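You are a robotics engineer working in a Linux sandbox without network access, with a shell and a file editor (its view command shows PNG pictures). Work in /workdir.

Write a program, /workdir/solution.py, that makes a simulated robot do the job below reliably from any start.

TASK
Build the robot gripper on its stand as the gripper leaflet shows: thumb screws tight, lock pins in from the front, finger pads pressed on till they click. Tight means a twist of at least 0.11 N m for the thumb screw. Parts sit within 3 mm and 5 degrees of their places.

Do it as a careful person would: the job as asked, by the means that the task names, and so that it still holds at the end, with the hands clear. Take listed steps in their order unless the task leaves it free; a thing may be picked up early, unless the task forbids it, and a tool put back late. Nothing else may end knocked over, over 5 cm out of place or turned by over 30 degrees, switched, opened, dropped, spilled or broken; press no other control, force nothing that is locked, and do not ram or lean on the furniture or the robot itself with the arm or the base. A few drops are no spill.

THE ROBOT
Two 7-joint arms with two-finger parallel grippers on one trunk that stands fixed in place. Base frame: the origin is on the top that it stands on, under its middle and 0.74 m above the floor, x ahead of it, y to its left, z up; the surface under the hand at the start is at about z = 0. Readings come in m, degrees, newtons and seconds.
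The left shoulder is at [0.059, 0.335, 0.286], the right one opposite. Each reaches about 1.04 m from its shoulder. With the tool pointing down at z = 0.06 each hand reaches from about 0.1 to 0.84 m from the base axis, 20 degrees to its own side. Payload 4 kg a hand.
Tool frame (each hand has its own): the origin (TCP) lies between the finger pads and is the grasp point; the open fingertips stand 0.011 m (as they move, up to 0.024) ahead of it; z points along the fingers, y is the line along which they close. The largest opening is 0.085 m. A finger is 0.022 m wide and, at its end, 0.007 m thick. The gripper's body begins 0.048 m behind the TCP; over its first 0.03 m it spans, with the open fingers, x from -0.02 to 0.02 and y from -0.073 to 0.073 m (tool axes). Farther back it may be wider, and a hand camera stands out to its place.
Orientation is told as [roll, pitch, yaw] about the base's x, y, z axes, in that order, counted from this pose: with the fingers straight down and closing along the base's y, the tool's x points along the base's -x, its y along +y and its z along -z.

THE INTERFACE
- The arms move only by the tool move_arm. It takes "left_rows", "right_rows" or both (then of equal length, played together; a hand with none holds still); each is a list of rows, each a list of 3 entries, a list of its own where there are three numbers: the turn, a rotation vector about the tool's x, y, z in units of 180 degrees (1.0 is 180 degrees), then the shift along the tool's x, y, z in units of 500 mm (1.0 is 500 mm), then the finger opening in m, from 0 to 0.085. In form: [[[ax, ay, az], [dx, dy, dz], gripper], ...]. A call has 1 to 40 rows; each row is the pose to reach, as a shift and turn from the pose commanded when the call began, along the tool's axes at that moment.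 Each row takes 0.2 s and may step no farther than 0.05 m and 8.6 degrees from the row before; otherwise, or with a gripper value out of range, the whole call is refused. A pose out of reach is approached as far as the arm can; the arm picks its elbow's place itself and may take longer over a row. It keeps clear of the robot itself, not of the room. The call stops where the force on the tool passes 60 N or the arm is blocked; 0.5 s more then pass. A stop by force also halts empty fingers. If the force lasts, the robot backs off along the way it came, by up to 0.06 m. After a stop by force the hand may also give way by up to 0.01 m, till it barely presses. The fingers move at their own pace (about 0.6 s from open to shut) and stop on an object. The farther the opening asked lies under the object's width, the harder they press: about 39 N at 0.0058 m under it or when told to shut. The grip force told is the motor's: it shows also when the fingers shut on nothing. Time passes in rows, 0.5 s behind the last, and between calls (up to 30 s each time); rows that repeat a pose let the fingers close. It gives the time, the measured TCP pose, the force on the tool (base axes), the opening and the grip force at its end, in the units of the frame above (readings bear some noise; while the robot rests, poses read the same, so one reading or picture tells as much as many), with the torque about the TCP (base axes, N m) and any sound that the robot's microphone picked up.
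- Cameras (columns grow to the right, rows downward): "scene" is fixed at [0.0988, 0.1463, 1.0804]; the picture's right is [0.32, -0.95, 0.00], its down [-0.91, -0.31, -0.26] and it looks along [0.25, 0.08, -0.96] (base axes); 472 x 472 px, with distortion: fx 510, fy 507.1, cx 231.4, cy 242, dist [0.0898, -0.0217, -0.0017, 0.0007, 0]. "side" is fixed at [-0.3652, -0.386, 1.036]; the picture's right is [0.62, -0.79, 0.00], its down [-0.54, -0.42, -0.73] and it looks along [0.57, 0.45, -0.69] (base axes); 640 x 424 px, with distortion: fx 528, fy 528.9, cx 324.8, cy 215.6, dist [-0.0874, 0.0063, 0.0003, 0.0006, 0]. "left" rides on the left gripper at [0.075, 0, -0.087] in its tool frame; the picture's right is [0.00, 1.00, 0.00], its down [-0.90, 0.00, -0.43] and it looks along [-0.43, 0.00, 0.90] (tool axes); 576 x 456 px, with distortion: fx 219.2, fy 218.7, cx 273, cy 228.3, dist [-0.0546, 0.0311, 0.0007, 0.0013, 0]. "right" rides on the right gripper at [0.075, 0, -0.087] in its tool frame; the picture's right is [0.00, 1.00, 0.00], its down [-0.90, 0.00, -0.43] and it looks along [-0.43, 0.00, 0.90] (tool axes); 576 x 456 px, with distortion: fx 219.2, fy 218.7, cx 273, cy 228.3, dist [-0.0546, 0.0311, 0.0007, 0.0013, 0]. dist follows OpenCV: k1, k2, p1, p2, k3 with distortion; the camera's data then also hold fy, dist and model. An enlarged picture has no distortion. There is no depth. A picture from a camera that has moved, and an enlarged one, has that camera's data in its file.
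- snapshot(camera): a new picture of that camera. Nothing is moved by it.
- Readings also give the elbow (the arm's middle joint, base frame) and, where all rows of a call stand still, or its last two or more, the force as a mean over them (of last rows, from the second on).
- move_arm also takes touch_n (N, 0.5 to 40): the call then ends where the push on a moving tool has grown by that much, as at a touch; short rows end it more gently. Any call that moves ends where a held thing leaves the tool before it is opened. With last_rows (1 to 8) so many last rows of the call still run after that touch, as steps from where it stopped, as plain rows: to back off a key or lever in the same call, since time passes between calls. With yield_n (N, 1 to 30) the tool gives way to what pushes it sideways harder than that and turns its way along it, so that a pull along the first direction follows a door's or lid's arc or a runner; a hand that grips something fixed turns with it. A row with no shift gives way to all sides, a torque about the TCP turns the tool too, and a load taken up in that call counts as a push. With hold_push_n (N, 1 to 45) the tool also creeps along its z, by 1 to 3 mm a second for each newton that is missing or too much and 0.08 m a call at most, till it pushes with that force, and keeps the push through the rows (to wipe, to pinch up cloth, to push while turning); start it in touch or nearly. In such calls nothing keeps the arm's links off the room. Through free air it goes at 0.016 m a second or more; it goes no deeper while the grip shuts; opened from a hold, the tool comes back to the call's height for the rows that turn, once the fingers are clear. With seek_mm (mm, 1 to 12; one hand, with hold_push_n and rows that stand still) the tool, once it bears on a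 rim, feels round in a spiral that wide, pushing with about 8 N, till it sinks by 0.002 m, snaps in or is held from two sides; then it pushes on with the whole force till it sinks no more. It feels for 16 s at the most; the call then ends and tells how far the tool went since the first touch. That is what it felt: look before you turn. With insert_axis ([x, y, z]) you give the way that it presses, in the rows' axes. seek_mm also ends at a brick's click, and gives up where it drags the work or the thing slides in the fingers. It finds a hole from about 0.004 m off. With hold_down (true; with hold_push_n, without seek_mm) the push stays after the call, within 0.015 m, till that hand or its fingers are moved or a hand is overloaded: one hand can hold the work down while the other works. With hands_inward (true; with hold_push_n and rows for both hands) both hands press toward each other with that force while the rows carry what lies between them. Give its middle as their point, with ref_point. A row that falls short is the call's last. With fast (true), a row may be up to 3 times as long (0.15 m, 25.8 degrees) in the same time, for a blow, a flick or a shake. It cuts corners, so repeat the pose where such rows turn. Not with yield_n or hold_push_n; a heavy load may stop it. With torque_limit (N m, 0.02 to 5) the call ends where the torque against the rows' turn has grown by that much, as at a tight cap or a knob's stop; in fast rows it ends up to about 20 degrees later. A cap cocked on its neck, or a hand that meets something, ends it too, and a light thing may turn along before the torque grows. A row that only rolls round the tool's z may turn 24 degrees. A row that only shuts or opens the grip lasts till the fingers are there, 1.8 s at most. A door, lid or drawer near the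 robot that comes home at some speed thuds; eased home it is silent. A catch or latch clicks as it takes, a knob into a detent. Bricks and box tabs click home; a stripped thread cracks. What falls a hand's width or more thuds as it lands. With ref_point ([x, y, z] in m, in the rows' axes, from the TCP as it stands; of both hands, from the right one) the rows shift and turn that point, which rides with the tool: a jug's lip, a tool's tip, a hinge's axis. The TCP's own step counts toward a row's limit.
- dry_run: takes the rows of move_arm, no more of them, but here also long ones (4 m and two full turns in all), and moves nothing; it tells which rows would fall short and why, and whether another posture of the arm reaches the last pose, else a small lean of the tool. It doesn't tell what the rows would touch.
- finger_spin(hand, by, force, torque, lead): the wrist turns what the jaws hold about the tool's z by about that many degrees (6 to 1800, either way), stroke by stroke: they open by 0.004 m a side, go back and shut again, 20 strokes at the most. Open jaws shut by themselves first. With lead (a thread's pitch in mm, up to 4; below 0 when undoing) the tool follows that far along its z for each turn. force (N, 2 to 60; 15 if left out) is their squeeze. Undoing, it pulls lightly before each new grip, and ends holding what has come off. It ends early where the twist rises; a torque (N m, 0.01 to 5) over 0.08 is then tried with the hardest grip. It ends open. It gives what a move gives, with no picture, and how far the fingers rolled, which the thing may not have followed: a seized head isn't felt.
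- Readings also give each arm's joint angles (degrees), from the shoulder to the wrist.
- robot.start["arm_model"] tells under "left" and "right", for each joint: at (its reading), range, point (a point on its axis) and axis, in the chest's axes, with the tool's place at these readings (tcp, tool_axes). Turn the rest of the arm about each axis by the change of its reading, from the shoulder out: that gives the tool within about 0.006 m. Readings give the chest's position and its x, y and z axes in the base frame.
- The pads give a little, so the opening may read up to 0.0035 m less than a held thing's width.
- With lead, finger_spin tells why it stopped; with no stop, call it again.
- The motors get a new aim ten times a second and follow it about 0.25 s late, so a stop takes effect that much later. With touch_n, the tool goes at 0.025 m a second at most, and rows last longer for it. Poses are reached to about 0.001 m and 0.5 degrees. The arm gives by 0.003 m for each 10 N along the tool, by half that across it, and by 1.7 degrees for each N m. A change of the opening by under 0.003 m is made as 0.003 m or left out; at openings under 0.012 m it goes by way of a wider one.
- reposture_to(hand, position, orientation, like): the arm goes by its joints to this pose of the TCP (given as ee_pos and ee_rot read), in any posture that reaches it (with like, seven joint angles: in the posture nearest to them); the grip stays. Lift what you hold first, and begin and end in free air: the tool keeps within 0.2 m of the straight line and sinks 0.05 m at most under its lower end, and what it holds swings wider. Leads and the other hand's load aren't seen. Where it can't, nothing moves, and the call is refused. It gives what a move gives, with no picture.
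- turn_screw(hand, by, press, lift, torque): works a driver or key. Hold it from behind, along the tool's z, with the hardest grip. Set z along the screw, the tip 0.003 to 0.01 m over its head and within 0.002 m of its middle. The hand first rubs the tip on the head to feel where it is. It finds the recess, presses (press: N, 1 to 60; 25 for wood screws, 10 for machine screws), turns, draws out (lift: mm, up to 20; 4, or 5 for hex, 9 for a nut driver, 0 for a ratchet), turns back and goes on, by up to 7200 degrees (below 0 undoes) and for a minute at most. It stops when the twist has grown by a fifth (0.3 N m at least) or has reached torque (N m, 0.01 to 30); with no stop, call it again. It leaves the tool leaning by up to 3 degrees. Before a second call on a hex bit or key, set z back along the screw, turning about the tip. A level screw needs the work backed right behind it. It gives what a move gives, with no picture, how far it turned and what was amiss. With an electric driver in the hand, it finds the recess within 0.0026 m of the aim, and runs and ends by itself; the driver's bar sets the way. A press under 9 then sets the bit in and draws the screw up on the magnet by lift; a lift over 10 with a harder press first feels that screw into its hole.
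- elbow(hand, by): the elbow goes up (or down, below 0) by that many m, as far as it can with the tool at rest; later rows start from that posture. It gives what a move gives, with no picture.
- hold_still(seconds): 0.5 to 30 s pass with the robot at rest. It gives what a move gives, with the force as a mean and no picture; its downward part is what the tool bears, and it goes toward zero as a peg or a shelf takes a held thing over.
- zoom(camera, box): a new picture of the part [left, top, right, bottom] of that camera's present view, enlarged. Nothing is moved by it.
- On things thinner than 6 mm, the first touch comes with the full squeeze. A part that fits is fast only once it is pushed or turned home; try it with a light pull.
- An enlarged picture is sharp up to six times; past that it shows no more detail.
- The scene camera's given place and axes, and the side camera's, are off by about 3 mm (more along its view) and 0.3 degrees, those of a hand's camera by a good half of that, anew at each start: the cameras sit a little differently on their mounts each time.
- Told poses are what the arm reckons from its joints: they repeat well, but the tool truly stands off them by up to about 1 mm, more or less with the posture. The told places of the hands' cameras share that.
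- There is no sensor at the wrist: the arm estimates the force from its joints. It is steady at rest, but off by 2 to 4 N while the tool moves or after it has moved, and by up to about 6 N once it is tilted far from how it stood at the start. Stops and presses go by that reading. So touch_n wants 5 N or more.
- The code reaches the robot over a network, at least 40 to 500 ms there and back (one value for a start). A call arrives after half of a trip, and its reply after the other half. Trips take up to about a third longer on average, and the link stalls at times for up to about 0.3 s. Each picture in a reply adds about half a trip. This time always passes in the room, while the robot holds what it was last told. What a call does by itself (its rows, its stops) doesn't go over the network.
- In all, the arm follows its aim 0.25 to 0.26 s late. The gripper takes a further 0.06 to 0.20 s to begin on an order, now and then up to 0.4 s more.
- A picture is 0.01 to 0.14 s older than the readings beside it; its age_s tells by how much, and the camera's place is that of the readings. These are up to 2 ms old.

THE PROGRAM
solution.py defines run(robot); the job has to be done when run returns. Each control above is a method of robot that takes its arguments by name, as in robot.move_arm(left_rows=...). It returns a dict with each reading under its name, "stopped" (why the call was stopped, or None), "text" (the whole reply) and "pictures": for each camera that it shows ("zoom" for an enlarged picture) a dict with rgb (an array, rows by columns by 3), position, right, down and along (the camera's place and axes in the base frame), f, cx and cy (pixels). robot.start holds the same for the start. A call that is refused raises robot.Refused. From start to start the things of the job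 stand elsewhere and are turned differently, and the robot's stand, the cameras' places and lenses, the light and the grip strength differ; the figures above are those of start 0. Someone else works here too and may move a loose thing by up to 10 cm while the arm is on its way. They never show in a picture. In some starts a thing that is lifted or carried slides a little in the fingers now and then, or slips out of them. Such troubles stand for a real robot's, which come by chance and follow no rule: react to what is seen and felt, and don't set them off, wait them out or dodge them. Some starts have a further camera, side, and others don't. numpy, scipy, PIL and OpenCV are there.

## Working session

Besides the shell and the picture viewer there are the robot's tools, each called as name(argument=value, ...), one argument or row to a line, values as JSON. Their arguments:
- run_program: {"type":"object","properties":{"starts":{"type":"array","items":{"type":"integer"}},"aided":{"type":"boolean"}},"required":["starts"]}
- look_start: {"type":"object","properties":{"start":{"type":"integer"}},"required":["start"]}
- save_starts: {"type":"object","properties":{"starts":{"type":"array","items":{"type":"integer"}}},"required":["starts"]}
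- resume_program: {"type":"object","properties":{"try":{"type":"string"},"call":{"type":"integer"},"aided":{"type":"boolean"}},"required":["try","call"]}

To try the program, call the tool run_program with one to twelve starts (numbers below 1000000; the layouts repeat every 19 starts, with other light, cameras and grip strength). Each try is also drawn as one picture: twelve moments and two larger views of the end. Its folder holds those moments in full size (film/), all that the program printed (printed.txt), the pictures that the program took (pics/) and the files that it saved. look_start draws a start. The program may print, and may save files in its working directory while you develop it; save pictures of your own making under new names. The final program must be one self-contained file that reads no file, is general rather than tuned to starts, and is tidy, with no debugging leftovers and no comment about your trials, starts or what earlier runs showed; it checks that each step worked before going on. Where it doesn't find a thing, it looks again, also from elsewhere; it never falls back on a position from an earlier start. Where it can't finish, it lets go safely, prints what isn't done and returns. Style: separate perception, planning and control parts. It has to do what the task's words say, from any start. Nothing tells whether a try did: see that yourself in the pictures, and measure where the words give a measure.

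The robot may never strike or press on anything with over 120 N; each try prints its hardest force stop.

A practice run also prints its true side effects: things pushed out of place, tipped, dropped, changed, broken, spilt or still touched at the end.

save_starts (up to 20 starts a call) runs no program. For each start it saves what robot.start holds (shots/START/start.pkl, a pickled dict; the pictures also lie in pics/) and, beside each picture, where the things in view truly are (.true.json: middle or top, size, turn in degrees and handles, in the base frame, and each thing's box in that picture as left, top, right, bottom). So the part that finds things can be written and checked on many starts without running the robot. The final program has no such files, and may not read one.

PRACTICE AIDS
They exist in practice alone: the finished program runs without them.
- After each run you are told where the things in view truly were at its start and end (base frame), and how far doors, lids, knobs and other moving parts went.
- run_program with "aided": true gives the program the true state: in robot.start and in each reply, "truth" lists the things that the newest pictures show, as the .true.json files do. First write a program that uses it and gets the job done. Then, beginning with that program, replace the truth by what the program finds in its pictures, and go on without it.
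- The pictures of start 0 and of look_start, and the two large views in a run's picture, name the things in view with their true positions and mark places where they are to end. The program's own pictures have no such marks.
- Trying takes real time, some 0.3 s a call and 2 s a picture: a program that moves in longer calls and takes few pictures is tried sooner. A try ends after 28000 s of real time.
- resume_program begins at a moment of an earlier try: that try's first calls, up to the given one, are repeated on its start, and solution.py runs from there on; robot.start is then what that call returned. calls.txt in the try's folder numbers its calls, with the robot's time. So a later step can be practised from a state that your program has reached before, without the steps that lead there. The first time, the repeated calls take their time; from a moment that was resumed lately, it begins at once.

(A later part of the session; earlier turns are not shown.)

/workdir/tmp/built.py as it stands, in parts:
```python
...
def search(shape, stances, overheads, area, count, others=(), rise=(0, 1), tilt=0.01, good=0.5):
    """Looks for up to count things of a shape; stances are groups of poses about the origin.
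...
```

```bash
cd /workdir; for r in 32 33 34 35; do echo "--- $r"; grep -n -B9 -A1 '^!! [TL]' runs/031_start$r/log.txt | grep -v 'zoom' | cut -c1-210 | head -52; done
```

```text
--- 32
759-  . pad n=2 e=0.83 p=1.00 s=1.00 by <0.03 -0.12 1.08 | -0.0 0.1 -0.1>
760-  . pad n=2 e=0.83 p=1.00 s=1.00 by <0.04 -0.32 0.58 | 0.0 0.0 -0.2>
761-#507 move l n1 d28.3 g26  > 309.4 358.1 70.6 | 0.1 -7.0 177.1 F -1.2 -0.6 0.5 w25.7  
762-#508 move l n8 d30.0 g26 touch=8 > 305.6 357.5 40.7 | 0.1 -7.0 177.1 F -0.2 -0.7 -0.4 w25.7  
764-  . pad n=3 e=0.57 p=1.00 s=1.00 by <-0.03 -0.22 0.50 | 0.1 0.1 0.1>
765-  . pad n=3 e=0.57 p=1.00 s=1.00 by <0.02 -0.14 0.23 | 0.0 0.0 -0.1>
766-#510 move l n1 d0.8 g26  > 305.8 357.5 41.0 | 0.1 -7.0 177.1 F -0.3 -0.8 -0.6 w25.7  
767-#511 move l n1 d0.0 g0  > 306.1 357.5 42.0 | 0.1 -6.9 177.1 F -0.2 -0.1 -0.6 w0.0  
768:!! Trying again: the fingers didn't close on the finger pad as planned.
769-#512 move l n1 d0.0 g0  > 306.0 357.5 42.0 | 0.1 -7.0 177.1 F -0.2 0.0 -0.6 w0.0  
770-#513 move l n9 d178.5 g0  > 313.2 357.6 220.4 | 0.1 -6.8 177.1 F -0.1 -0.6 -1.3 w0.0  
771-== plan finger pad left w=14.7 tilt 7>7 to=seat grip <0.00 -2.17 28.95 | -123.7 -123.7 -7.6> 1.4s
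772-#514 repo l   > 312.7 357.7 219.9 | 0.1 7.0 -3.0 F -0.5 -0.4 0.2 w0.0 q=[68, 21, 95, 122, -19, 68, -141] 
773-#515 move l n1 d0.0 g26  > 312.7 357.6 219.9 | 0.1 7.0 -3.0 F -0.5 -0.5 0.3 w25.9  
775-  . pad n=1 e=0.00 p=0.00 s=1.00 by <-0.00 -0.02 0.00 | 0.0 -0.0 -0.0>
776-  . pad n=1 e=0.00 p=0.00 s=1.00 by <-0.00 -0.01 0.00 | 0.0 -0.0 0.0>
777:!! Looking again: the finger pad isn't where it was.
778-#517 repo l   > 480.0 372.0 407.6 | 4.0 -19.0 -25.3 F -0.1 -0.7 -0.1 w25.9 q=[38, 1, 51, 91, -10, 71, -141] 
--
1194-  . housing n=1 e=0.75 p=0.89 s=0.36 by <0.05 -1.25 -0.52 | -0.2 0.0 -0.2>
1195-#795 repo r   > 297.6 211.1 239.1 | 16.1 -23.2 -63.6 F -0.5 -0.4 -0.5 w84.8 q=[80, 47, 0, 54, 27, 88, 37] 
1196-#796 move r n1 d0.0 g85  > 297.7 211.1 239.3 | 16.1 -23.1 -63.6 F -0.4 -0.4 -0.6 w84.8  
1198-  . housing n=1 e=0.66 p=0.80 s=0.36 by <-0.19 0.01 -1.34 | 0.3 -0.0 -0.3>
1199-  * closed 0.0002417
1200-#798 repo r   > 516.1 -38.8 534.5 | 27.8 14.1 -101.2 F 0.1 -1.0 0.2 w84.8 q=[41, 13, 2, 57, 13, 81, 37] 
1201-#799 repo r   > 398.3 -328.1 791.6 | 51.9 46.7 -119.6 F -0.8 -0.4 0.6 w84.8 q=[1, -20, 0, 60, 0, 75, 36] 
1202:!! The gripper is built.
--- 33
81-  . pinion n=2 e=0.80 p=0.96 s=1.00 by <-0.03 -0.05 0.03 | -0.3 -0.2 0.0>
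82-  . pinion n=2 e=0.80 p=0.96 s=1.00 by <0.01 -0.02 -0.06 | -0.0 -0.0 -0.0>
83-#62 move r n1 d30.0 g25  > 251.6 -104.3 68.6 | -0.1 -0.1 -60.9 F -0.1 0.4 0.0 w24.8  
84-#63 move r n8 d30.0 g25 touch=8 > 252.4 -104.7 38.2 | -0.1 -0.1 -60.9 F 0.5 0.5 -0.7 w24.8  
86-  . pinion n=3 e=0.57 p=0.96 s=1.00 by <0.01 -0.04 0.01 | -0.3 -0.1 -0.0>
87-  . pinion n=3 e=0.57 p=0.96 s=1.00 by <0.01 -0.01 -0.04 | -0.0 -0.0 -0.0>
88-#65 move r n1 d0.0 g25  > 252.6 -104.7 38.6 | -0.1 -0.1 -60.9 F 0.4 0.5 -0.7 w24.8  
89-#66 move r n1 d0.0 g0  > 252.6 -104.7 38.5 | -0.1 -0.1 -60.9 F 0.5 0.6 -0.7 w0.0  
90:!! Trying again: the fingers didn't close on the pinion as planned.
91-#67 move r n1 d0.0 g0  > 252.6 -104.7 38.5 | -0.1 -0.1 -60.9 F 0.5 0.4 -0.6 w0.0  
92-#68 move r n11 d181.2 g0  > 252.7 -104.4 220.1 | 0.0 -0.1 -60.9 F -0.8 0.6 -0.2 w0.0  
93-== plan pinion right w=14.0 tilt 0>0 to=seat grip <0.00 0.00 38.99 | 127.3 127.3 0.0> 1.4s
94-#69 repo r   > 248.4 -124.1 187.1 | 5.8 -6.2 -150.7 F 0.4 0.2 -0.6 w0.0 q=[49, 11, -2, 119, 4, 57, -24] 
95-#70 repo r   > 252.6 -105.0 220.1 | 0.2 -0.2 119.2 F 0.4 -0.2 -0.3 w0.0 q=[108, 7, 66, 120, -8, 57, -98] 
96-#71 move r n1 d0.0 g25  > 252.7 -104.9 220.1 | 0.0 0.1 119.2 F -0.5 0.0 0.0 w24.8  
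98-  . pinion n=1 e=0.04 p=0.00 s=1.00 by <-0.33 -0.05 0.02 | 0.0 0.1 -0.2>
99-  . pinion n=1 e=0.04 p=0.00 s=1.00 by <-0.17 0.23 0.03 | -0.0 0.0 -0.1>
100:!! Looking again: the pinion isn't where it was.
101-#73 repo r   > 457.4 -163.1 465.4 | -28.1 -11.6 103.8 F 0.3 0.2 3.6 w24.8 q=[59, -7, 37, 90, -3, 66, -100] 
--
681-#465 move l n8 d6.2 g0  > 357.7 -160.0 137.0 | 0.2 0.1 -90.0 F -1.1 5.1 13.9 w18.7  
682-  * press 0.000101 13.89 0
683-#466 move l n3 d5.9 g0  > 357.7 -160.0 137.1 | 0.2 0.1 -89.9 F 0.4 0.7 4.1 w18.7  
684-  * push 0.001955 <1.88 1.07 1.95 | -0.5 0.4 -0.2>
685-  * end 0.001955 <1.88 1.07 1.95 | -0.5 0.4 -0.2>
686-#467 move l n1 d0.0 g24  > 357.7 -159.9 137.1 | 0.2 0.1 -90.0 F -0.6 0.1 -0.9 w24.0  
688-#469 move l n3 d20.0 g24  > 356.7 -160.3 154.2 | -0.1 0.1 -90.3 F -1.0 -0.8 -1.0 w24.0  
689-#470 move l n2 d40.0 g24  > 356.8 -159.8 193.5 | 0.0 0.1 -90.3 F -0.2 0.2 -1.7 w24.0  
690:!! Trying again: the left hand didn't get where it should (None).
691-#471 move l n1 d0.0 g24  > 357.0 -159.9 193.5 | 0.0 0.1 -90.3 F -0.4 0.1 -1.3 w24.0  
--
1201-  . camera n=1 e=0.75 p=0.96 s=0.89 by <0.26 0.87 -0.24 | 3.3 -0.4 0.2>
1202-  . camera n=1 e=0.64 p=1.00 s=0.91 by <0.15 0.12 -0.10 | 0.3 -0.0 0.0>
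1203-#802 move r n3 d107.9 g55  > 253.9 -393.1 112.0 | 0.0 -3.9 177.1 F -1.4 -1.1 -0.3 w54.8  
1205-  . camera n=2 e=0.81 p=0.96 s=0.89 by <-0.36 -0.04 -0.96 | 2.6 0.0 0.1>
1206-  . camera n=2 e=0.79 p=1.00 s=0.89 by <-0.34 -0.17 -0.32 | 0.2 0.0 0.0>
1207-#804 move r n1 d30.4 g55  > 251.1 -392.5 82.2 | 0.1 -3.4 177.2 F -0.9 0.5 0.0 w54.8  
1208-#805 move r n8 d30.0 g55 touch=8 > 251.2 -393.5 56.3 | 0.1 -3.7 177.3 F -0.8 0.1 0.3 w54.8  right hand out of reach, approached as far as the arm can: row 8 (row 8: joint 4 at its end (1 is at the shoulder
1209:!! Trying again: the right hand didn't get where it should (None).
1210-#806 move r n1 d0.0 g55  > 251.2 -393.7 56.4 | 0.1 -3.7 177.3 F -0.9 0.2 0.4 w54.8  
--
1304-#871 repo r   > 269.5 -147.7 225.0 | 29.1 -11.3 -92.3 F 0.0 0.5 1.7 w54.8 q=[72, 3, -4, 130, 38, 57, -9] 
1305-#872 move r n1 d0.0 g85  > 269.4 -147.8 224.8 | 29.1 -11.3 -92.4 F -0.1 0.5 1.8 w85.3  
1307-  . housing n=1 e=0.60 p=1.00 s=0.29 by <0.80 2.28 0.47 | 0.1 -0.0 -0.4>
1308-  * seated wrist camera 0.8297 0.9177 1
1309-  * misfit <0.29 -0.72 0.04 | 0.2 0.4 0.6>
1310-  * closed 0.000509
1311-  * closed 0.000509
1312-#874 repo r   > 398.7 -329.0 791.3 | -18.2 63.3 159.7 F 0.4 -2.3 4.0 w85.3 q=[0, -20, 0, 60, 0, 76, -9] 
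1313:!! The gripper is built.
--- 34
829-#548 move l n4 d3.0 g0  > 215.3 26.3 101.7 | -0.2 0.6 0.0 F -9.0 -0.7 6.1 w12.8  
830-  * press 0.003901 9.02 0
831-#549 move l n3 d5.1 g0  > 215.1 26.1 101.8 | -0.2 0.1 0.3 F 0.1 0.8 3.4 w12.8  
832-  * push 0.01072 <0.29 -0.50 10.72 | -0.1 -0.1 0.0>
833-  * end 0.01072 <0.29 -0.50 10.72 | -0.1 -0.1 0.0>
834-#550 move l n8 d22.3 g0  > 192.6 25.6 101.5 | -0.3 0.1 0.2 F -0.9 0.0 3.3 w12.8  
835-#551 move l n3 d118.4 g0  > 191.9 26.9 220.2 | -0.3 0.1 0.3 F -0.9 -1.4 1.6 w12.8  
837-  * like 0.9197
838:!! Trying again: the lock pin doesn't go in.
839-#553 move l n1 d0.0 g0  > 191.9 26.6 219.8 | -0.3 0.1 0.2 F -1.3 -1.1 1.8 w12.8  
--
985-  * misfit <1.07 0.83 0.42 | 0.1 1.4 -0.6>
986-  * closed 0.0006393
987-==== finger pad 1 (state_647) cpu 154
988-== plan finger pad left w=14.7 tilt 0>0 to=seat grip <0.00 0.00 29.98 | 127.3 127.3 0.0> 0.7s
989-#648 repo l   > 214.4 -268.7 220.0 | 0.4 0.4 177.0 F 0.0 -1.2 1.6 w85.2 q=[76, 46, 0, 52, 0, 81, -73] 
990-#649 move l n1 d0.0 g26  > 214.2 -268.9 219.7 | 0.4 -0.2 177.0 F -1.7 -0.3 2.2 w26.0  
992-  . pad n=1 e=0.29 p=0.46 s=1.00 by <-0.02 -0.26 0.00 | -0.1 1.2 -1.9>
993-  . pad n=1 e=0.29 p=0.50 s=1.00 by <0.31 -1.13 -0.11 | 0.0 0.0 -1.3>
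994:!! Looking again: the finger pad isn't where it was.
995-#651 repo l   > 211.6 -234.1 257.1 | 7.7 -10.6 -151.3 F -0.1 -2.8 2.7 w26.0 q=[70, 33, 0, 72, -10, 66, -96] 
--
1121-  * misfit <-0.19 -0.06 1.51 | 0.5 0.1 -0.8>
1122-  * closed 0.0006221
1123-==== sensor 1 (state_732) cpu 163
1124-== plan sensor left w=12.0 tilt 0>0 to=seat grip <0.00 10.00 43.00 | 127.3 127.3 0.0> 0.8s
1125-#733 repo l   > 289.4 -285.6 220.0 | 0.0 -0.4 176.6 F -2.0 -1.2 2.3 w85.2 q=[70, 55, 2, 35, -2, 90, -65] 
1126-#734 move l n1 d0.0 g23  > 289.6 -285.5 220.2 | 0.0 -0.4 176.6 F -2.3 -1.4 2.3 w23.1  
1128-  . sensor n=1 e=0.25 p=0.38 s=0.81 by <3.79 -0.70 0.11 | 0.4 -0.2 -1.6>
1129-  . sensor n=1 e=0.24 p=0.38 s=0.81 by <3.78 -0.94 0.11 | 0.0 -0.0 -0.0>
1130:!! Looking again: the sensor isn't where it was.
1131-#736 repo l   > 192.7 -221.0 257.5 | -20.3 8.0 87.0 F -0.6 -0.3 2.6 w23.1 q=[87, 30, 0, 80, 22, 62, -4] 
--
1376-#922 move r n1 d0.0 g85  > 219.1 84.4 240.9 | -2.2 -26.9 -31.1 F 0.6 0.5 -0.6 w85.2  
1378-  . housing n=1 e=0.76 p=1.00 s=0.34 by <0.82 -0.32 1.33 | -0.1 -0.0 -0.1>
1379-  * seated wrist camera 0.8422 0.876 1
1380-  * misfit <-0.03 -0.16 -0.15 | 0.0 0.2 0.3>
1381-  * closed 0.0005473
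1382-  * closed 0.0005473
1383-#924 repo r   > 451.3 -54.9 498.9 | 27.1 3.6 -79.7 F 0.7 -0.2 -0.1 w85.2 q=[44, 5, 3, 72, 11, 78, 58] 
1384-#925 repo r   > 398.8 -328.3 791.6 | 61.0 29.5 -105.4 F 1.6 0.7 1.2 w85.2 q=[0, -20, 0, 60, 0, 75, 57] 
1385:!! The gripper is built.
--- 35
1060-  . camera n=2 e=0.80 p=1.00 s=1.00 by <-0.24 0.29 1.77 | 0.2 0.1 -0.1>
1061-  . camera n=2 e=0.80 p=1.00 s=1.00 by <0.01 0.23 0.35 | 0.0 -0.0 -0.0>
1062-#698 move r n1 d28.5 g55  > 429.1 6.7 51.8 | 0.1 -30.0 -59.9 F -0.9 1.2 1.3 w54.9  
1063-#699 move r n8 d30.0 g55 touch=8 > 437.2 -6.1 25.4 | 0.1 -30.0 -60.0 F -1.3 1.4 1.9 w54.9  
1065-  . camera n=3 e=0.58 p=1.00 s=1.00 by <-0.01 0.42 0.23 | -0.3 0.1 -0.2>
1066-  . camera n=3 e=0.57 p=1.00 s=1.00 by <0.02 0.08 0.05 | -0.0 -0.1 -0.0>
1067-#701 move r n1 d0.6 g55  > 437.2 -5.6 27.1 | 0.1 -30.0 -59.9 F -1.2 0.5 1.7 w54.9  
1068-#702 move r n1 d0.0 g0  > 437.2 -5.6 27.0 | 0.1 -30.0 -59.9 F -1.2 0.5 1.6 w0.0  
1069:!! Trying again: the fingers didn't close on the wrist camera as planned.
1070-#703 move r n1 d0.0 g0  > 437.2 -5.6 27.0 | 0.1 -30.0 -59.9 F -1.2 0.4 1.6 w0.0  
1071-#704 move r n12 d195.7 g0  > 421.7 20.6 219.7 | 0.1 -29.8 -59.9 F -0.3 2.5 0.2 w0.0  
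1072-== plan wrist camera right w=43.7 tilt 45>45 to=holder grip <0.00 15.76 22.51 | 100.8 100.8 -41.8> 1.7s
1073-#705 repo r   > 414.9 32.7 219.4 | 0.3 44.9 120.5 F -1.8 1.3 1.5 w0.0 q=[67, 49, 3, 65, 34, 95, -130] 
1074-#706 move r n1 d0.0 g55  > 414.9 32.7 219.4 | 0.3 44.9 120.5 F -1.9 1.3 1.4 w55.2  
1075-#707 move r n4 d152.3 g55  > 415.0 33.0 67.6 | 0.3 45.1 120.4 F -1.4 -0.8 2.0 w55.2  
1077-  . camera n=1 e=0.03 p=0.25 s=1.00 by <-0.13 -0.05 0.11 | 0.0 2.1 0.2>
1078-  . camera n=1 e=0.03 p=0.25 s=1.00 by <-0.19 -0.06 0.28 | -0.0 0.7 0.0>
1079:!! Looking again: the wrist camera isn't where it was.
1080-#709 move r n1 d0.0 g55  > 414.9 32.9 68.0 | 0.3 44.9 120.4 F -1.4 -0.8 2.0 w55.2  
--
1184-#781 move l n1 d0.0 g85  > 319.5 -115.3 241.4 | -2.4 -27.0 -30.9 F -0.6 0.1 0.0 w84.8  
1186-  . housing n=1 e=0.63 p=0.90 s=0.33 by <-0.25 0.98 -0.34 | 0.3 -0.1 -0.1>
1187-  * seated wrist camera 0.8368 0.9177 1
1188-  * misfit <-0.12 -0.30 -0.31 | 0.0 0.4 0.2>
1189-  * closed 0.0006918
1190-  * closed 0.0006918
1191-#783 repo l   > 513.2 88.2 532.6 | -30.1 -34.1 27.0 F 0.6 -1.2 -0.1 w84.8 q=[42, -1, 7, 83, 13, 56, 125] 
1192-#784 repo l   > 398.1 329.3 791.6 | -60.6 -31.3 73.6 F -0.5 -0.1 0.3 w84.8 q=[1, -20, 0, 60, 0, 75, 125] 
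1193:!! The gripper is built.
```

View /workdir/runs/031_start34/film.png

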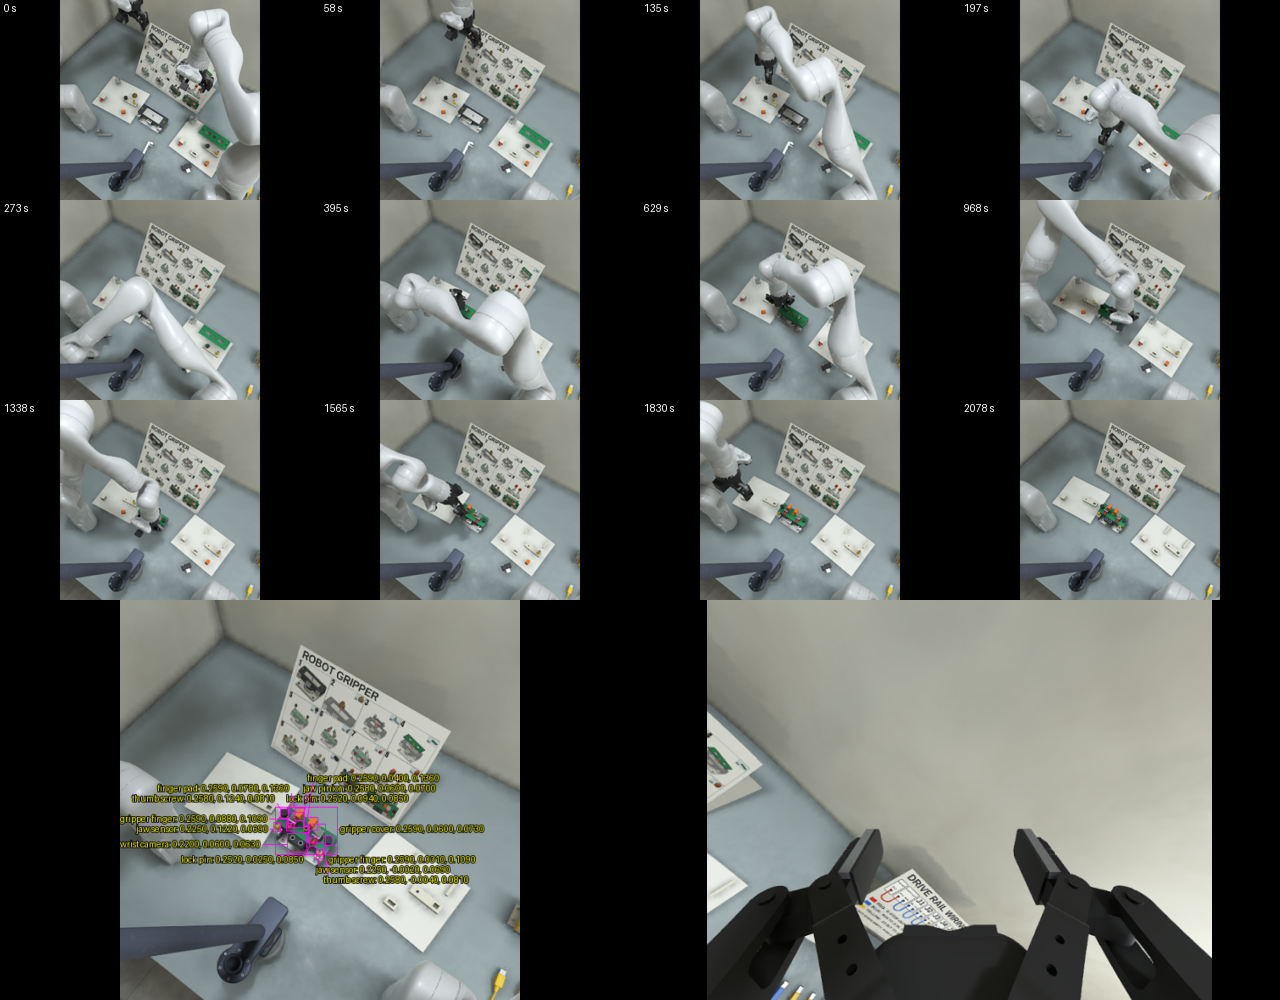

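```bash
cd /workdir; FIT=1 W=170 dev/lg 031_start34 '==== finger 0' '==== finger pad 0' | grep -v 'housing n=\|rack n=' | head -120; ALL=1 W=200 dev/lg 031_start33 '#452' '#472' | head -40
```

```text
==== finger 0 (state_325) cpu 125
== plan finger left w=18.8 tilt 1>0 to=seat grip <11.50 0.00 55.39 | 0.0 180.0 0.0> 0.8s
  . finger n=1 e=0.82 p=1.00 s=0.93 by <-0.09 0.98 0.02 | -1.0 -0.4 -1.2>
  . finger n=1 e=0.82 p=1.00 s=0.94 by <0.05 0.01 0.13 | 0.0 -0.0 -0.6>
  . finger n=2 e=0.87 p=1.00 s=0.94 by <0.50 0.27 0.29 | 0.2 -0.1 0.3>
  . finger n=2 e=0.87 p=1.00 s=0.94 by <-0.06 0.00 0.16 | 0.0 0.0 -0.2>
  . finger n=3 e=0.87 p=1.00 s=0.93 by <0.04 -0.10 -0.64 | 0.1 0.1 0.2>
  . finger n=3 e=0.87 p=1.00 s=0.93 by <0.03 0.00 -0.05 | 0.0 0.0 -0.2>
  . held <0.12 0.06 -0.00 | 0.0 -0.0 -0.0>
#347 move l n15 d22.0 g0 touch=6 > 258.5 82.9 130.9 | -0.1 0.0 -90.7 F -1.4 0.5 2.3 w18.9  STOP row 15 touch
  * touch 0.001858 <0.20 0.03 1.86 | -0.2 0.0 0.3>
#348 move l n5 d0.0 g0 hold_=8 seek_=2 > 257.7 84.0 130.6 | 0.5 -0.3 -92.0 F 1.6 -4.8 8.2 w18.9  the left: [-0.0011, 0.0013, 0.0001]
#349 move l n7 d6.0 g0 touch=3 > 257.3 84.8 131.0 | 0.5 -0.3 -91.3 F 0.7 -2.7 1.7 w18.9  STOP row 2 touch
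  * seek 0.001901 <-1.39 -0.50 1.90 | 0.4 -0.3 -0.3>
  * press 0.0002001 8.2 0
  * press 0.0003002 15.8 0
  * push 0.001661 <-2.48 -0.71 1.66 | 0.3 0.0 0.2>
  * end 0.001661 <-2.48 -0.71 1.66 | 0.3 0.0 0.2>
  * misfit <-1.13 -0.36 0.85 | -0.0 0.1 -0.9>
  * closed -3.326e-05
==== finger 1 (state_369) cpu 130
== plan finger left w=18.8 tilt 0>0 to=seat grip <11.50 0.00 58.89 | 0.0 180.0 0.0> 0.4s
  . finger n=1 e=0.88 p=1.00 s=1.00 by <0.06 0.47 0.42 | 0.0 -0.0 -0.4>
  . finger n=1 e=0.88 p=1.00 s=1.00 by <-0.17 0.00 0.51 | -0.0 0.0 0.1>
  . finger n=2 e=0.89 p=1.00 s=1.00 by <-0.16 0.14 -0.02 | -0.1 0.1 -0.1>
  . finger n=2 e=0.89 p=1.00 s=1.00 by <-0.03 0.00 0.05 | -0.0 -0.0 0.1>
  . finger n=3 e=0.89 p=1.00 s=1.00 by <0.19 0.02 0.13 | -0.1 -0.1 -0.2>
  . finger n=3 e=0.89 p=1.00 s=1.00 by <0.03 0.00 -0.03 | -0.0 -0.0 0.1>
  . held <0.06 0.03 0.02 | -0.0 -0.1 0.0>
#394 move l n15 d22.0 g0 touch=6 > 258.0 37.3 134.5 | 0.1 0.0 90.2 F -1.4 -1.0 2.2 w18.9  STOP row 15 touch
  * touch 0.002265 <-0.18 -0.02 2.27 | -0.2 -0.2 -0.0>
#395 move l n5 d0.0 g0 hold_=8 seek_=2 > 257.5 37.3 134.2 | -0.2 0.7 89.5 F 0.7 -3.2 8.8 w18.9  the left: [-0.0006, 0.0001, -0.0002]
#396 move l n7 d6.0 g0 touch=3 > 257.6 37.4 134.4 | 0.0 0.4 90.0 F -2.9 -0.3 1.6 w18.9  STOP row 3 touch
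  * seek 0.002245 <-0.49 0.32 2.24 | -0.3 0.2 -0.2>
  * press 0.0001006 7.581 0
  * press 0.0002 15.28 0
  * push 0.002266 <-0.80 0.12 2.27 | -0.3 0.3 -0.2>
  * end 0.002266 <-0.80 0.12 2.27 | -0.3 0.3 -0.2>
  * misfit <-0.68 0.15 0.78 | 0.0 0.9 0.1>
  * closed 0.0001492
==== lock pin 0 (state_411) cpu 134
== plan lock pin left w=12.8 tilt 16>15 to=seat grip <0.00 -16.59 22.80 | -80.2 80.2 61.5> 1.0s
  . pin n=1 e=0.79 p=0.80 s=0.45 by <0.03 -0.40 -1.73 | 0.1 0.1 -0.0>
  . pin n=1 e=0.79 p=0.80 s=0.45 by <0.04 -0.38 -1.73 | 0.0 0.0 -0.0>
  . pin n=2 e=0.85 p=0.80 s=0.44 by <-0.06 -0.72 0.15 | 0.3 0.1 -0.0>
  . pin n=2 e=0.85 p=0.80 s=0.44 by <-0.05 -0.68 0.16 | 0.0 0.0 -0.0>
  . pin n=3 e=0.86 p=0.87 s=0.45 by <-0.14 -0.55 0.08 | 0.3 -0.1 -0.0>
  . pin n=3 e=0.85 p=0.87 s=0.45 by <-0.14 -0.56 0.08 | 0.0 -0.0 -0.0>
  . held <0.02 0.02 0.03 | -0.0 -0.1 0.0>
#429 reposture_to REFUSED it found no way there; nothing moved {'position': [0.188, 0.096, 0.22], 'orientation': [-0.008, 14.989, -179.987], 'like': [-14.691, -9.483, -81
  . finger n=1 e=0.89 p=1.00 s=0.86 by <0.54 1.45 0.22 | -0.0 0.3 -0.3>
  . finger n=2 e=0.84 p=1.00 s=0.87 by <-0.40 -0.31 0.21 | -0.1 0.2 -0.3>
  * touch -0.001009 <0.28 -0.46 -1.01 | 0.0 -0.0 0.2>
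  * press 0.00111 6.279 0
  * press 0.001409 10.98 0
  * push -0.00201 <0.29 -0.36 -2.01 | 0.0 -0.0 0.2>
  * end -0.00201 <0.29 -0.36 -2.01 | 0.0 -0.0 0.2>
  * misfit <-0.19 0.06 -2.09 | -0.0 -0.3 0.0>
  * closed -0.0001375
==== lock pin 1 (state_456) cpu 138
== plan lock pin left w=12.8 tilt 47>14 to=holder grip <0.00 -21.85 12.50 | -58.1 -58.1 -75.7> 2.3s
  . pin n=1 e=0.80 p=0.88 s=0.51 by <-0.61 -0.19 -1.01 | 0.1 0.3 -0.2>
  . pin n=1 e=0.80 p=0.88 s=0.51 by <-0.55 -0.16 -1.04 | 0.0 0.0 -0.0>
  . pin n=2 e=0.78 p=0.88 s=0.51 by <-0.34 0.82 0.38 | -0.5 0.5 -0.2>
  . pin n=2 e=0.78 p=0.88 s=0.51 by <-0.34 0.81 0.37 | -0.0 0.0 -0.0>
  . pin n=3 e=0.76 p=0.88 s=0.56 by <0.46 0.41 -0.02 | 0.9 -0.1 -0.2>
  . pin n=3 e=0.78 p=0.88 s=0.52 by <0.54 0.40 -0.04 | -0.0 0.0 -0.0>
  . held <0.22 0.07 0.18 | -0.0 -0.2 -0.1>
  * touch -0.0004115 <0.22 0.36 -0.41 | -0.2 -0.2 -0.1>
  * end -0.0004115 <0.22 0.36 -0.41 | -0.2 -0.2 -0.1>
  . pin n=2 e=0.57 p=0.93 s=0.64 by <-0.36 1.51 2.18 | -1.0 -0.1 0.1>
  . pin n=2 e=0.57 p=0.73 s=0.63 by <-0.36 1.35 2.35 | -0.0 -0.0 0.0>
== plan lock pin left w=12.8 tilt 1>0 to=seat grip <0.00 -18.01 18.00 | -69.3 -69.3 -69.3> 1.0s
  . pin n=1 e=0.64 p=0.73 s=0.64 by <0.59 0.28 0.46 | -0.8 -0.2 0.0>
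  . pin n=1 e=0.63 p=0.73 s=0.64 by <0.56 0.20 0.56 | -0.0 -0.0 0.0>
  . pin n=2 e=0.64 p=0.75 s=0.66 by <-1.00 -0.17 -0.63 | -1.0 -0.1 0.1>
  . pin n=2 e=0.64 p=0.81 s=0.65 by <-1.01 -0.27 -0.49 | -0.0 -0.0 0.0>
  . pin n=3 e=0.60 p=0.81 s=0.65 by <0.31 0.90 -0.53 | -1.7 0.1 0.0>
  . pin n=3 e=0.58 p=0.77 s=0.65 by <0.34 0.75 -0.27 | -0.0 0.0 0.0>
  . held <0.06 -0.00 0.26 | 0.0 0.3 -0.0>
  . finger n=1 e=0.82 p=0.91 s=0.32 by <0.08 -1.78 0.31 | -0.2 0.1 0.1>
  . finger n=2 e=0.78 p=1.00 s=0.31 by <-0.33 -0.18 0.62 | 0.1 0.1 0.1>
#515 move l n21 d30.0 g0 touch=6 > 208.6 25.4 101.5 | -0.4 -0.1 0.4 F -1.6 -0.8 2.6 w12.8  STOP row 10 touch
  * touch 0.01943 <0.04 0.44 19.43 | 0.0 -0.2 0.2>
  * press 0.0008007 5.104 0
  * press 0.002202 8.706 0
  * press 0.004501 9 0
  * push 0.01503 <-0.08 0.04 15.03 | 0.0 -0.2 0.2>
  * end 0.01503 <-0.08 0.04 15.03 | 0.0 -0.2 0.2>
  . finger n=1 e=0.83 p=0.91 s=0.31 by <0.02 0.70 -0.11 | 0.2 -0.0 -0.1>
  . finger n=2 e=0.81 p=1.00 s=0.31 by <-0.01 -0.02 0.34 | 0.1 -0.0 -0.1>
#530 move l n21 d30.0 g0 touch=6 > 211.9 25.9 101.9 | 0.1 0.2 -0.1 F -1.6 -1.5 1.9 w12.8  STOP row 14 touch
  * touch 0.01365 <0.13 -0.37 13.65 | -0.1 -0.1 -0.1>
  * press 0.0007978 5.507 0
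  * press 0.002199 7.417 0
  * press 0.003399 9.02 0
  * push 0.01039 <0.31 -0.56 10.39 | -0.0 0.0 -0.1>
  * end 0.01039 <0.31 -0.56 10.39 | -0.0 0.0 -0.1>
  . finger n=1 e=0.83 p=0.91 s=0.31 by <0.18 0.35 -0.02 | 0.1 0.1 0.1>
  . finger n=2 e=0.83 p=0.91 s=0.31 by <0.02 0.00 0.13 | 0.1 0.1 0.1>
#545 move l n21 d30.0 g0 touch=6 > 211.4 25.8 101.5 | 0.1 0.2 0.3 F -1.9 -0.8 2.9 w12.8  STOP row 13 touch
  * touch 0.01446 <0.09 -0.16 14.46 | 0.0 -0.1 -0.3>
  * press 0.0005006 4.511 0
  * press 0.0025 6.713 0
  * press 0.003901 9.02 0
  * push 0.01072 <0.29 -0.50 10.72 | -0.1 -0.1 0.0>
  * end 0.01072 <0.29 -0.50 10.72 | -0.1 -0.1 0.0>
!! Trying again: the lock pin doesn't go in.
#559 move l n7 d8.0 g0 touch=5 > 57.9 -158.2 26.8 | 0.0 -0.1 89.9 F -2.4 0.2 4.0 w12.8  STOP row 6 touch
  . pin n=2 e=0.74 p=0.92 s=1.00 by <3.84 0.41 0.03 | 0.6 0.6 0.1>
  . pin n=2 e=0.75 p=0.88 s=1.00 by <0.03 0.18 -0.15 | -0.0 -0.1 -0.0>
== plan lock pin left w=12.8 tilt 7>15 to=seat grip <0.00 -21.51 18.00 | -69.3 -69.3 -69.3> 0.9s
  . pin n=1 e=0.73 p=0.92 s=1.00 by <0.18 -0.32 -0.42 | 0.1 -0.1 0.1>
  . pin n=1 e=0.74 p=0.92 s=1.00 by <-0.04 -0.25 0.07 | 0.0 0.0 0.0>
  . pin n=2 e=0.77 p=0.96 s=1.00 by <0.11 0.18 -0.20 | -0.1 -0.0 0.1>
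  . pin n=2 e=0.77 p=0.96 s=1.00 by <-0.00 0.10 -0.04 | 0.0 0.0 0.0>
  . pin n=3 e=0.79 p=0.96 s=1.00 by <-0.01 1.57 -0.86 | -0.6 0.0 0.1>
  . pin n=3 e=0.79 p=0.96 s=1.00 by <0.01 0.72 -0.46 | 0.0 0.1 0.0>
  . held <-0.37 0.06 -0.04 | -0.0 -0.1 -0.1>
  . finger n=1 e=0.79 p=0.83 s=0.28 by <0.76 -1.37 0.27 | 0.0 -0.4 -0.3>
#452 move l n4 d129.8 g0  > 270.9 201.2 220.2 | 0.1 0.1 99.0 F -0.3 0.0 -1.7 w18.7  
#453 repo l   > 357.7 -161.5 339.0 | -0.1 0.0 -90.1 F 0.0 0.0 -2.1 w18.7 q=[59, 38, 1, 45, -1, 96, -148] 
#454 repo l   > 357.6 -161.9 219.8 | -0.1 0.0 -90.1 F -0.9 -0.2 -0.9 w18.7 q=[59, 40, 1, 65, -1, 76, -148] 
  * like 0.9908
  . rack n=1 e=0.79 p=0.88 s=0.20 by <-0.85 -1.30 0.27 | 0.2 -0.0 0.5>
#457 move l n2 d59.9 g0  > 359.0 -162.1 159.7 | -0.1 0.4 -89.7 F -0.7 -0.3 -2.0 w18.7  
  * like 0.9682
  . rack n=2 e=0.79 p=0.88 s=0.20 by <0.05 -0.21 0.11 | -0.0 -0.1 -0.1>
#460 move l n1 d3.9 g0  > 358.7 -162.6 156.4 | -0.1 0.5 -89.7 F -0.7 -0.2 -1.9 w18.7  
#461 move l n15 d22.0 g0 touch=6 > 358.9 -162.0 137.1 | -0.1 0.4 -89.8 F -0.6 0.2 -0.9 w18.7  STOP row 15 touch
  * touch 0.001896 <0.19 0.18 1.90 | -0.2 0.1 -0.1>
#462 move l n5 d0.0 g0 hold_=8 seek_=2 > 358.2 -161.9 137.0 | 0.1 -0.1 -90.9 F 1.5 -1.2 5.0 w18.7  the left: [-0.0008, 0.0006, -0.0001]
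#463 move l n7 d6.0 g0 touch=3 > 357.8 -160.4 137.1 | 0.1 -0.2 -90.0 F 0.4 -0.5 -1.0 w18.7  STOP row 3 touch
  * seek 0.00202 <1.16 1.10 2.02 | -0.4 0.7 -0.3>
#464 move l n4 d3.0 g0  > 357.8 -159.6 137.2 | 0.0 0.3 -89.5 F 0.6 0.4 3.9 w18.7  
  * press -9.859e-05 3.901 0
#465 move l n8 d6.2 g0  > 357.7 -160.0 137.0 | 0.2 0.1 -90.0 F -1.1 5.1 13.9 w18.7  
  * press 0.000101 13.89 0
#466 move l n3 d5.9 g0  > 357.7 -160.0 137.1 | 0.2 0.1 -89.9 F 0.4 0.7 4.1 w18.7  
  * push 0.001955 <1.88 1.07 1.95 | -0.5 0.4 -0.2>
  * end 0.001955 <1.88 1.07 1.95 | -0.5 0.4 -0.2>
#467 move l n1 d0.0 g24  > 357.7 -159.9 137.1 | 0.2 0.1 -90.0 F -0.6 0.1 -0.9 w24.0  
#469 move l n3 d20.0 g24  > 356.7 -160.3 154.2 | -0.1 0.1 -90.3 F -1.0 -0.8 -1.0 w24.0  
#470 move l n2 d40.0 g24  > 356.8 -159.8 193.5 | 0.0 0.1 -90.3 F -0.2 0.2 -1.7 w24.0  
!! Trying again: the left hand didn't get where it should (None).
#471 move l n1 d0.0 g24  > 357.0 -159.9 193.5 | 0.0 0.1 -90.3 F -0.4 0.1 -1.3 w24.0  
```

```bash
cd /workdir; grep -h "found pad\|found finger pad\|found sensor" runs/031_start34/log.txt; python - <<'E'
import glob,re,collections,numpy as np
D=collections.defaultdict(list);T=collections.defaultdict(list)
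for f in sorted(glob.glob('runs/02[78]_start*/log.txt')+glob.glob('runs/031_start*/log.txt')):
    kind=None; last=None; touch=None;to=None
    for l in open(f):
        if l.startswith('==== '):
            if last: D[kind].append(last)
            kind=re.match(r'==== (.*?) \d',l).group(1); last=None
        if l.startswith('== plan'): to=re.search(r'to=(\w+)',l).group(1)
        m=re.match(r'  \* misfit <(\S+) (\S+) (\S+) \| (\S+) (\S+) (\S+)>',l)
        if m: last=list(map(float,m.groups()))
        m=re.match(r'  \* touch (\S+)',l)
        if m: T[kind,to].append(float(m.group(1))*1000)
    if last: D[kind].append(last)
np.set_printoptions(precision=2,suppress=True,linewidth=200)
for k,v in D.items(): v=np.array(v); print(k,len(v),'median',np.median(v,0),'z range',np.percentile(v[:,2],[0,10,90,100]))
for k,v in T.items(): print(k,np.sort(v).round(1))
E
```

```text
  * found sensor 0.7857 <279.31 -285.27 8.52 | -0.3 0.2 -93.2>
  * found sensor 0.787 <272.81 191.65 6.50 | -0.3 -0.3 -85.0>
  * found finger pad 0.8941 <214.26 -269.59 8.93 | -0.3 0.3 87.2>
  * found finger pad 0.8782 <201.95 210.31 7.02 | 0.3 0.1 42.2>
  * found finger pad 0.8936 <223.75 -269.59 6.98 | -0.0 0.8 83.2>
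  * found sensor 0.7598 <287.45 -290.14 9.51 | -0.9 1.4 83.5>
pinion 19 median [ 0.08  0.23 -0.14  0.    0.1  -0.2 ] z range [-0.42 -0.28  0.13  0.21]
rack 38 median [ 0.07  0.04  0.15 -0.05 -0.1  -0.1 ] z range [-0.39 -0.08  0.69  1.21]
cover 18 median [-0.07  0.09  0.47 -0.1   0.1   0.1 ] z range [-0.22  0.07  0.75  0.88]
thumb screw 36 median [-0.01  0.01  0.37  0.1  -0.2   0.  ] z range [0.07 0.16 0.59 0.99]
finger 34 median [-0.14  0.1   0.7  -0.1   0.9  -0.3 ] z range [0.3  0.51 0.98 1.49]
lock pin 32 median [-0.2   0.01 -1.4   0.1  -0.25  0.  ] z range [-2.26 -1.72 -1.09 -0.57]
finger pad 32 median [ 0.79 -0.07  0.35  0.    1.3  -0.25] z range [-0.18  0.07  0.6   0.68]
sensor 32 median [-0.11 -0.04  0.79 -0.1   0.15 -0.4 ] z range [-0.04  0.22  1.3   1.51]
wrist camera 14 median [ 0.08 -0.17 -0.16  0.05  0.3   0.2 ] z range [-0.7  -0.55  0.21  0.44]
('pinion', 'seat') [-0.6 -0.5 -0.4 -0.4 -0.4 -0.3 -0.2 -0.2  0.3  0.3  0.4  0.4  0.4  0.7  0.8  1.3 12.3 13.5 14.2]
('rack', 'seat') [-0.3 -0.2 -0.2 -0.1 -0.1 -0.1  0.1  0.1  0.1  0.1  0.1  0.2  0.2  0.2  0.2  0.3  0.4  0.4  0.5  0.5  0.5  0.6  0.6  0.7  1.   1.7 10.9 11.3 11.8 11.8 12.  12.2 12.5 12.5 12.6 12.7 12.8 12.9]
('cover', 'seat') [ 0.5  0.5  1.   1.3  1.4  1.4  1.7  2.4  2.4  2.5 11.  11.5 11.6 12.2 12.8 12.9 13.1 13.4 19.2 25.  25.1 25.3]
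('thumb screw', 'seat') [5.2 5.3 5.4 5.7 5.7 5.8 6.  6.  6.1 6.1 6.2 6.2 6.2 6.3 6.3 6.3 6.4 6.4 6.4 6.5 6.5 6.5 6.5 6.6 6.6 6.6 6.6 6.6 6.6 6.7 6.7 6.8 7.3 7.3 7.6 7.8]
('finger', 'seat') [-0.2  0.2  0.3  0.5  0.5  0.5  0.6  0.6  0.6  0.7  0.7  0.7  0.7  0.8  0.9  1.   1.   1.1  1.2  1.2  1.3  1.4  1.5  1.7  1.7  1.7  1.7  1.9  1.9  2.3  2.3  2.5 17.4 18.6 20.2]
('lock pin', 'seat') [-1.8 -1.6 -1.3 -1.2 -1.2 -1.2 -1.2 -1.2 -1.1 -1.1 -1.1 -1.1 -1.  -1.  -1.  -1.  -1.  -1.  -0.9 -0.9 -0.9 -0.9 -0.9 -0.8 -0.8 -0.8 -0.8 -0.7 -0.7  1.5  3.9 13.6 14.  14.5 19.4 25.6 26.2 26.6]
('finger pad', 'seat') [ 0.8  0.8  0.9  1.   1.   1.   1.1  1.2  1.3  1.3  1.3  1.3  1.4  1.4  1.5  1.6  1.7  1.7  1.7  1.8  1.8  2.   2.1  2.1  2.1  2.1  2.1  4.7 16.8 18.  18.1 18.6]
('sensor', 'seat') [-1.6 -1.5 -1.3 -1.2 -1.1 -1.  -0.9 -0.9 -0.9 -0.9 -0.8 -0.8 -0.8 -0.7 -0.7 -0.7 -0.6 -0.6 -0.6 -0.5 -0.5 -0.1 -0.   0.6 13.2 13.4 13.8 13.9 13.9 14.3 14.3 16.2]
('wrist camera', 'holder') [-0.9 -0.6 -0.5 -0.5 -0.5 -0.3 -0.3 -0.3  0.1  0.4  0.7  0.8  1.1  1.3]
('wrist camera', 'seat') [ 0.2  0.5  0.5  0.7  0.8  0.8  0.8  1.   1.3  1.3  1.7  1.8 14.8 15. ]
('lock pin', 'holder') [-0.4]
```

```bash
cd /workdir; sed -n '/^def stances_of/,$p' dev/m21_search.py; sed -n '/^def board_shape/,/^def leaflet/p' dev/m11_parts.py | head -50
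```

```text
def stances_of(kind, ups, cell, level):
    """For each up direction, the kind's poses at all the yaws that a search has to try."""
    groups = []
    for up in ups:
        turns = kind.turns if abs(up[2]) > 0.999 else 1
        steps = max(1, round(max(36, 2.6 * kind.shape.radius / cell) / turns)) if turns < 24 else 1
        base = kind.lying(up, at=(0, 0, level))
        groups.append(np.array([pose(rotation=turn(Z, 360 * n / steps / turns)) @ base for n in range(steps)]))
    return groups


def fixture_stances(z, yaws):
    """Poses of an upright thing whose front faces the robot, give or take some yaws."""
    return [np.array([pose((0, 0, z), turn(Z, yaw - 90)) for yaw in yaws])]
def board_shape():
    """A parts board with the block for its pin and the bar for its screw and sensor."""
    return Shape([Solid(block(240, 200, (0, 8)), "white", 0.3),
                  Solid(block(21.6, 23.8, (8, 36)) + [-79, -46, 0], "white", 0.3),
                  Solid(block(81.3, 23.8, (8, 19)) + [55, 4, 0], "white", 0.3)], 3.0)


def cradle_shape():
    """What the cover's board has besides: an empty socket and the cover's rails."""
    return Shape([Solid(block(31.8, 19.6, (8, 21.5)) - 60 * Y, "white", 0.3),
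                  Solid(block(19, 9, (8, 21.5)) - 60 * Y, "hole"),
                  *[Solid(block(8, 50, (8, 16)) + [x, 68, 0], "white") for x in (-30, 90)]], 2.0)


def leaflet_shape(*profile):
```

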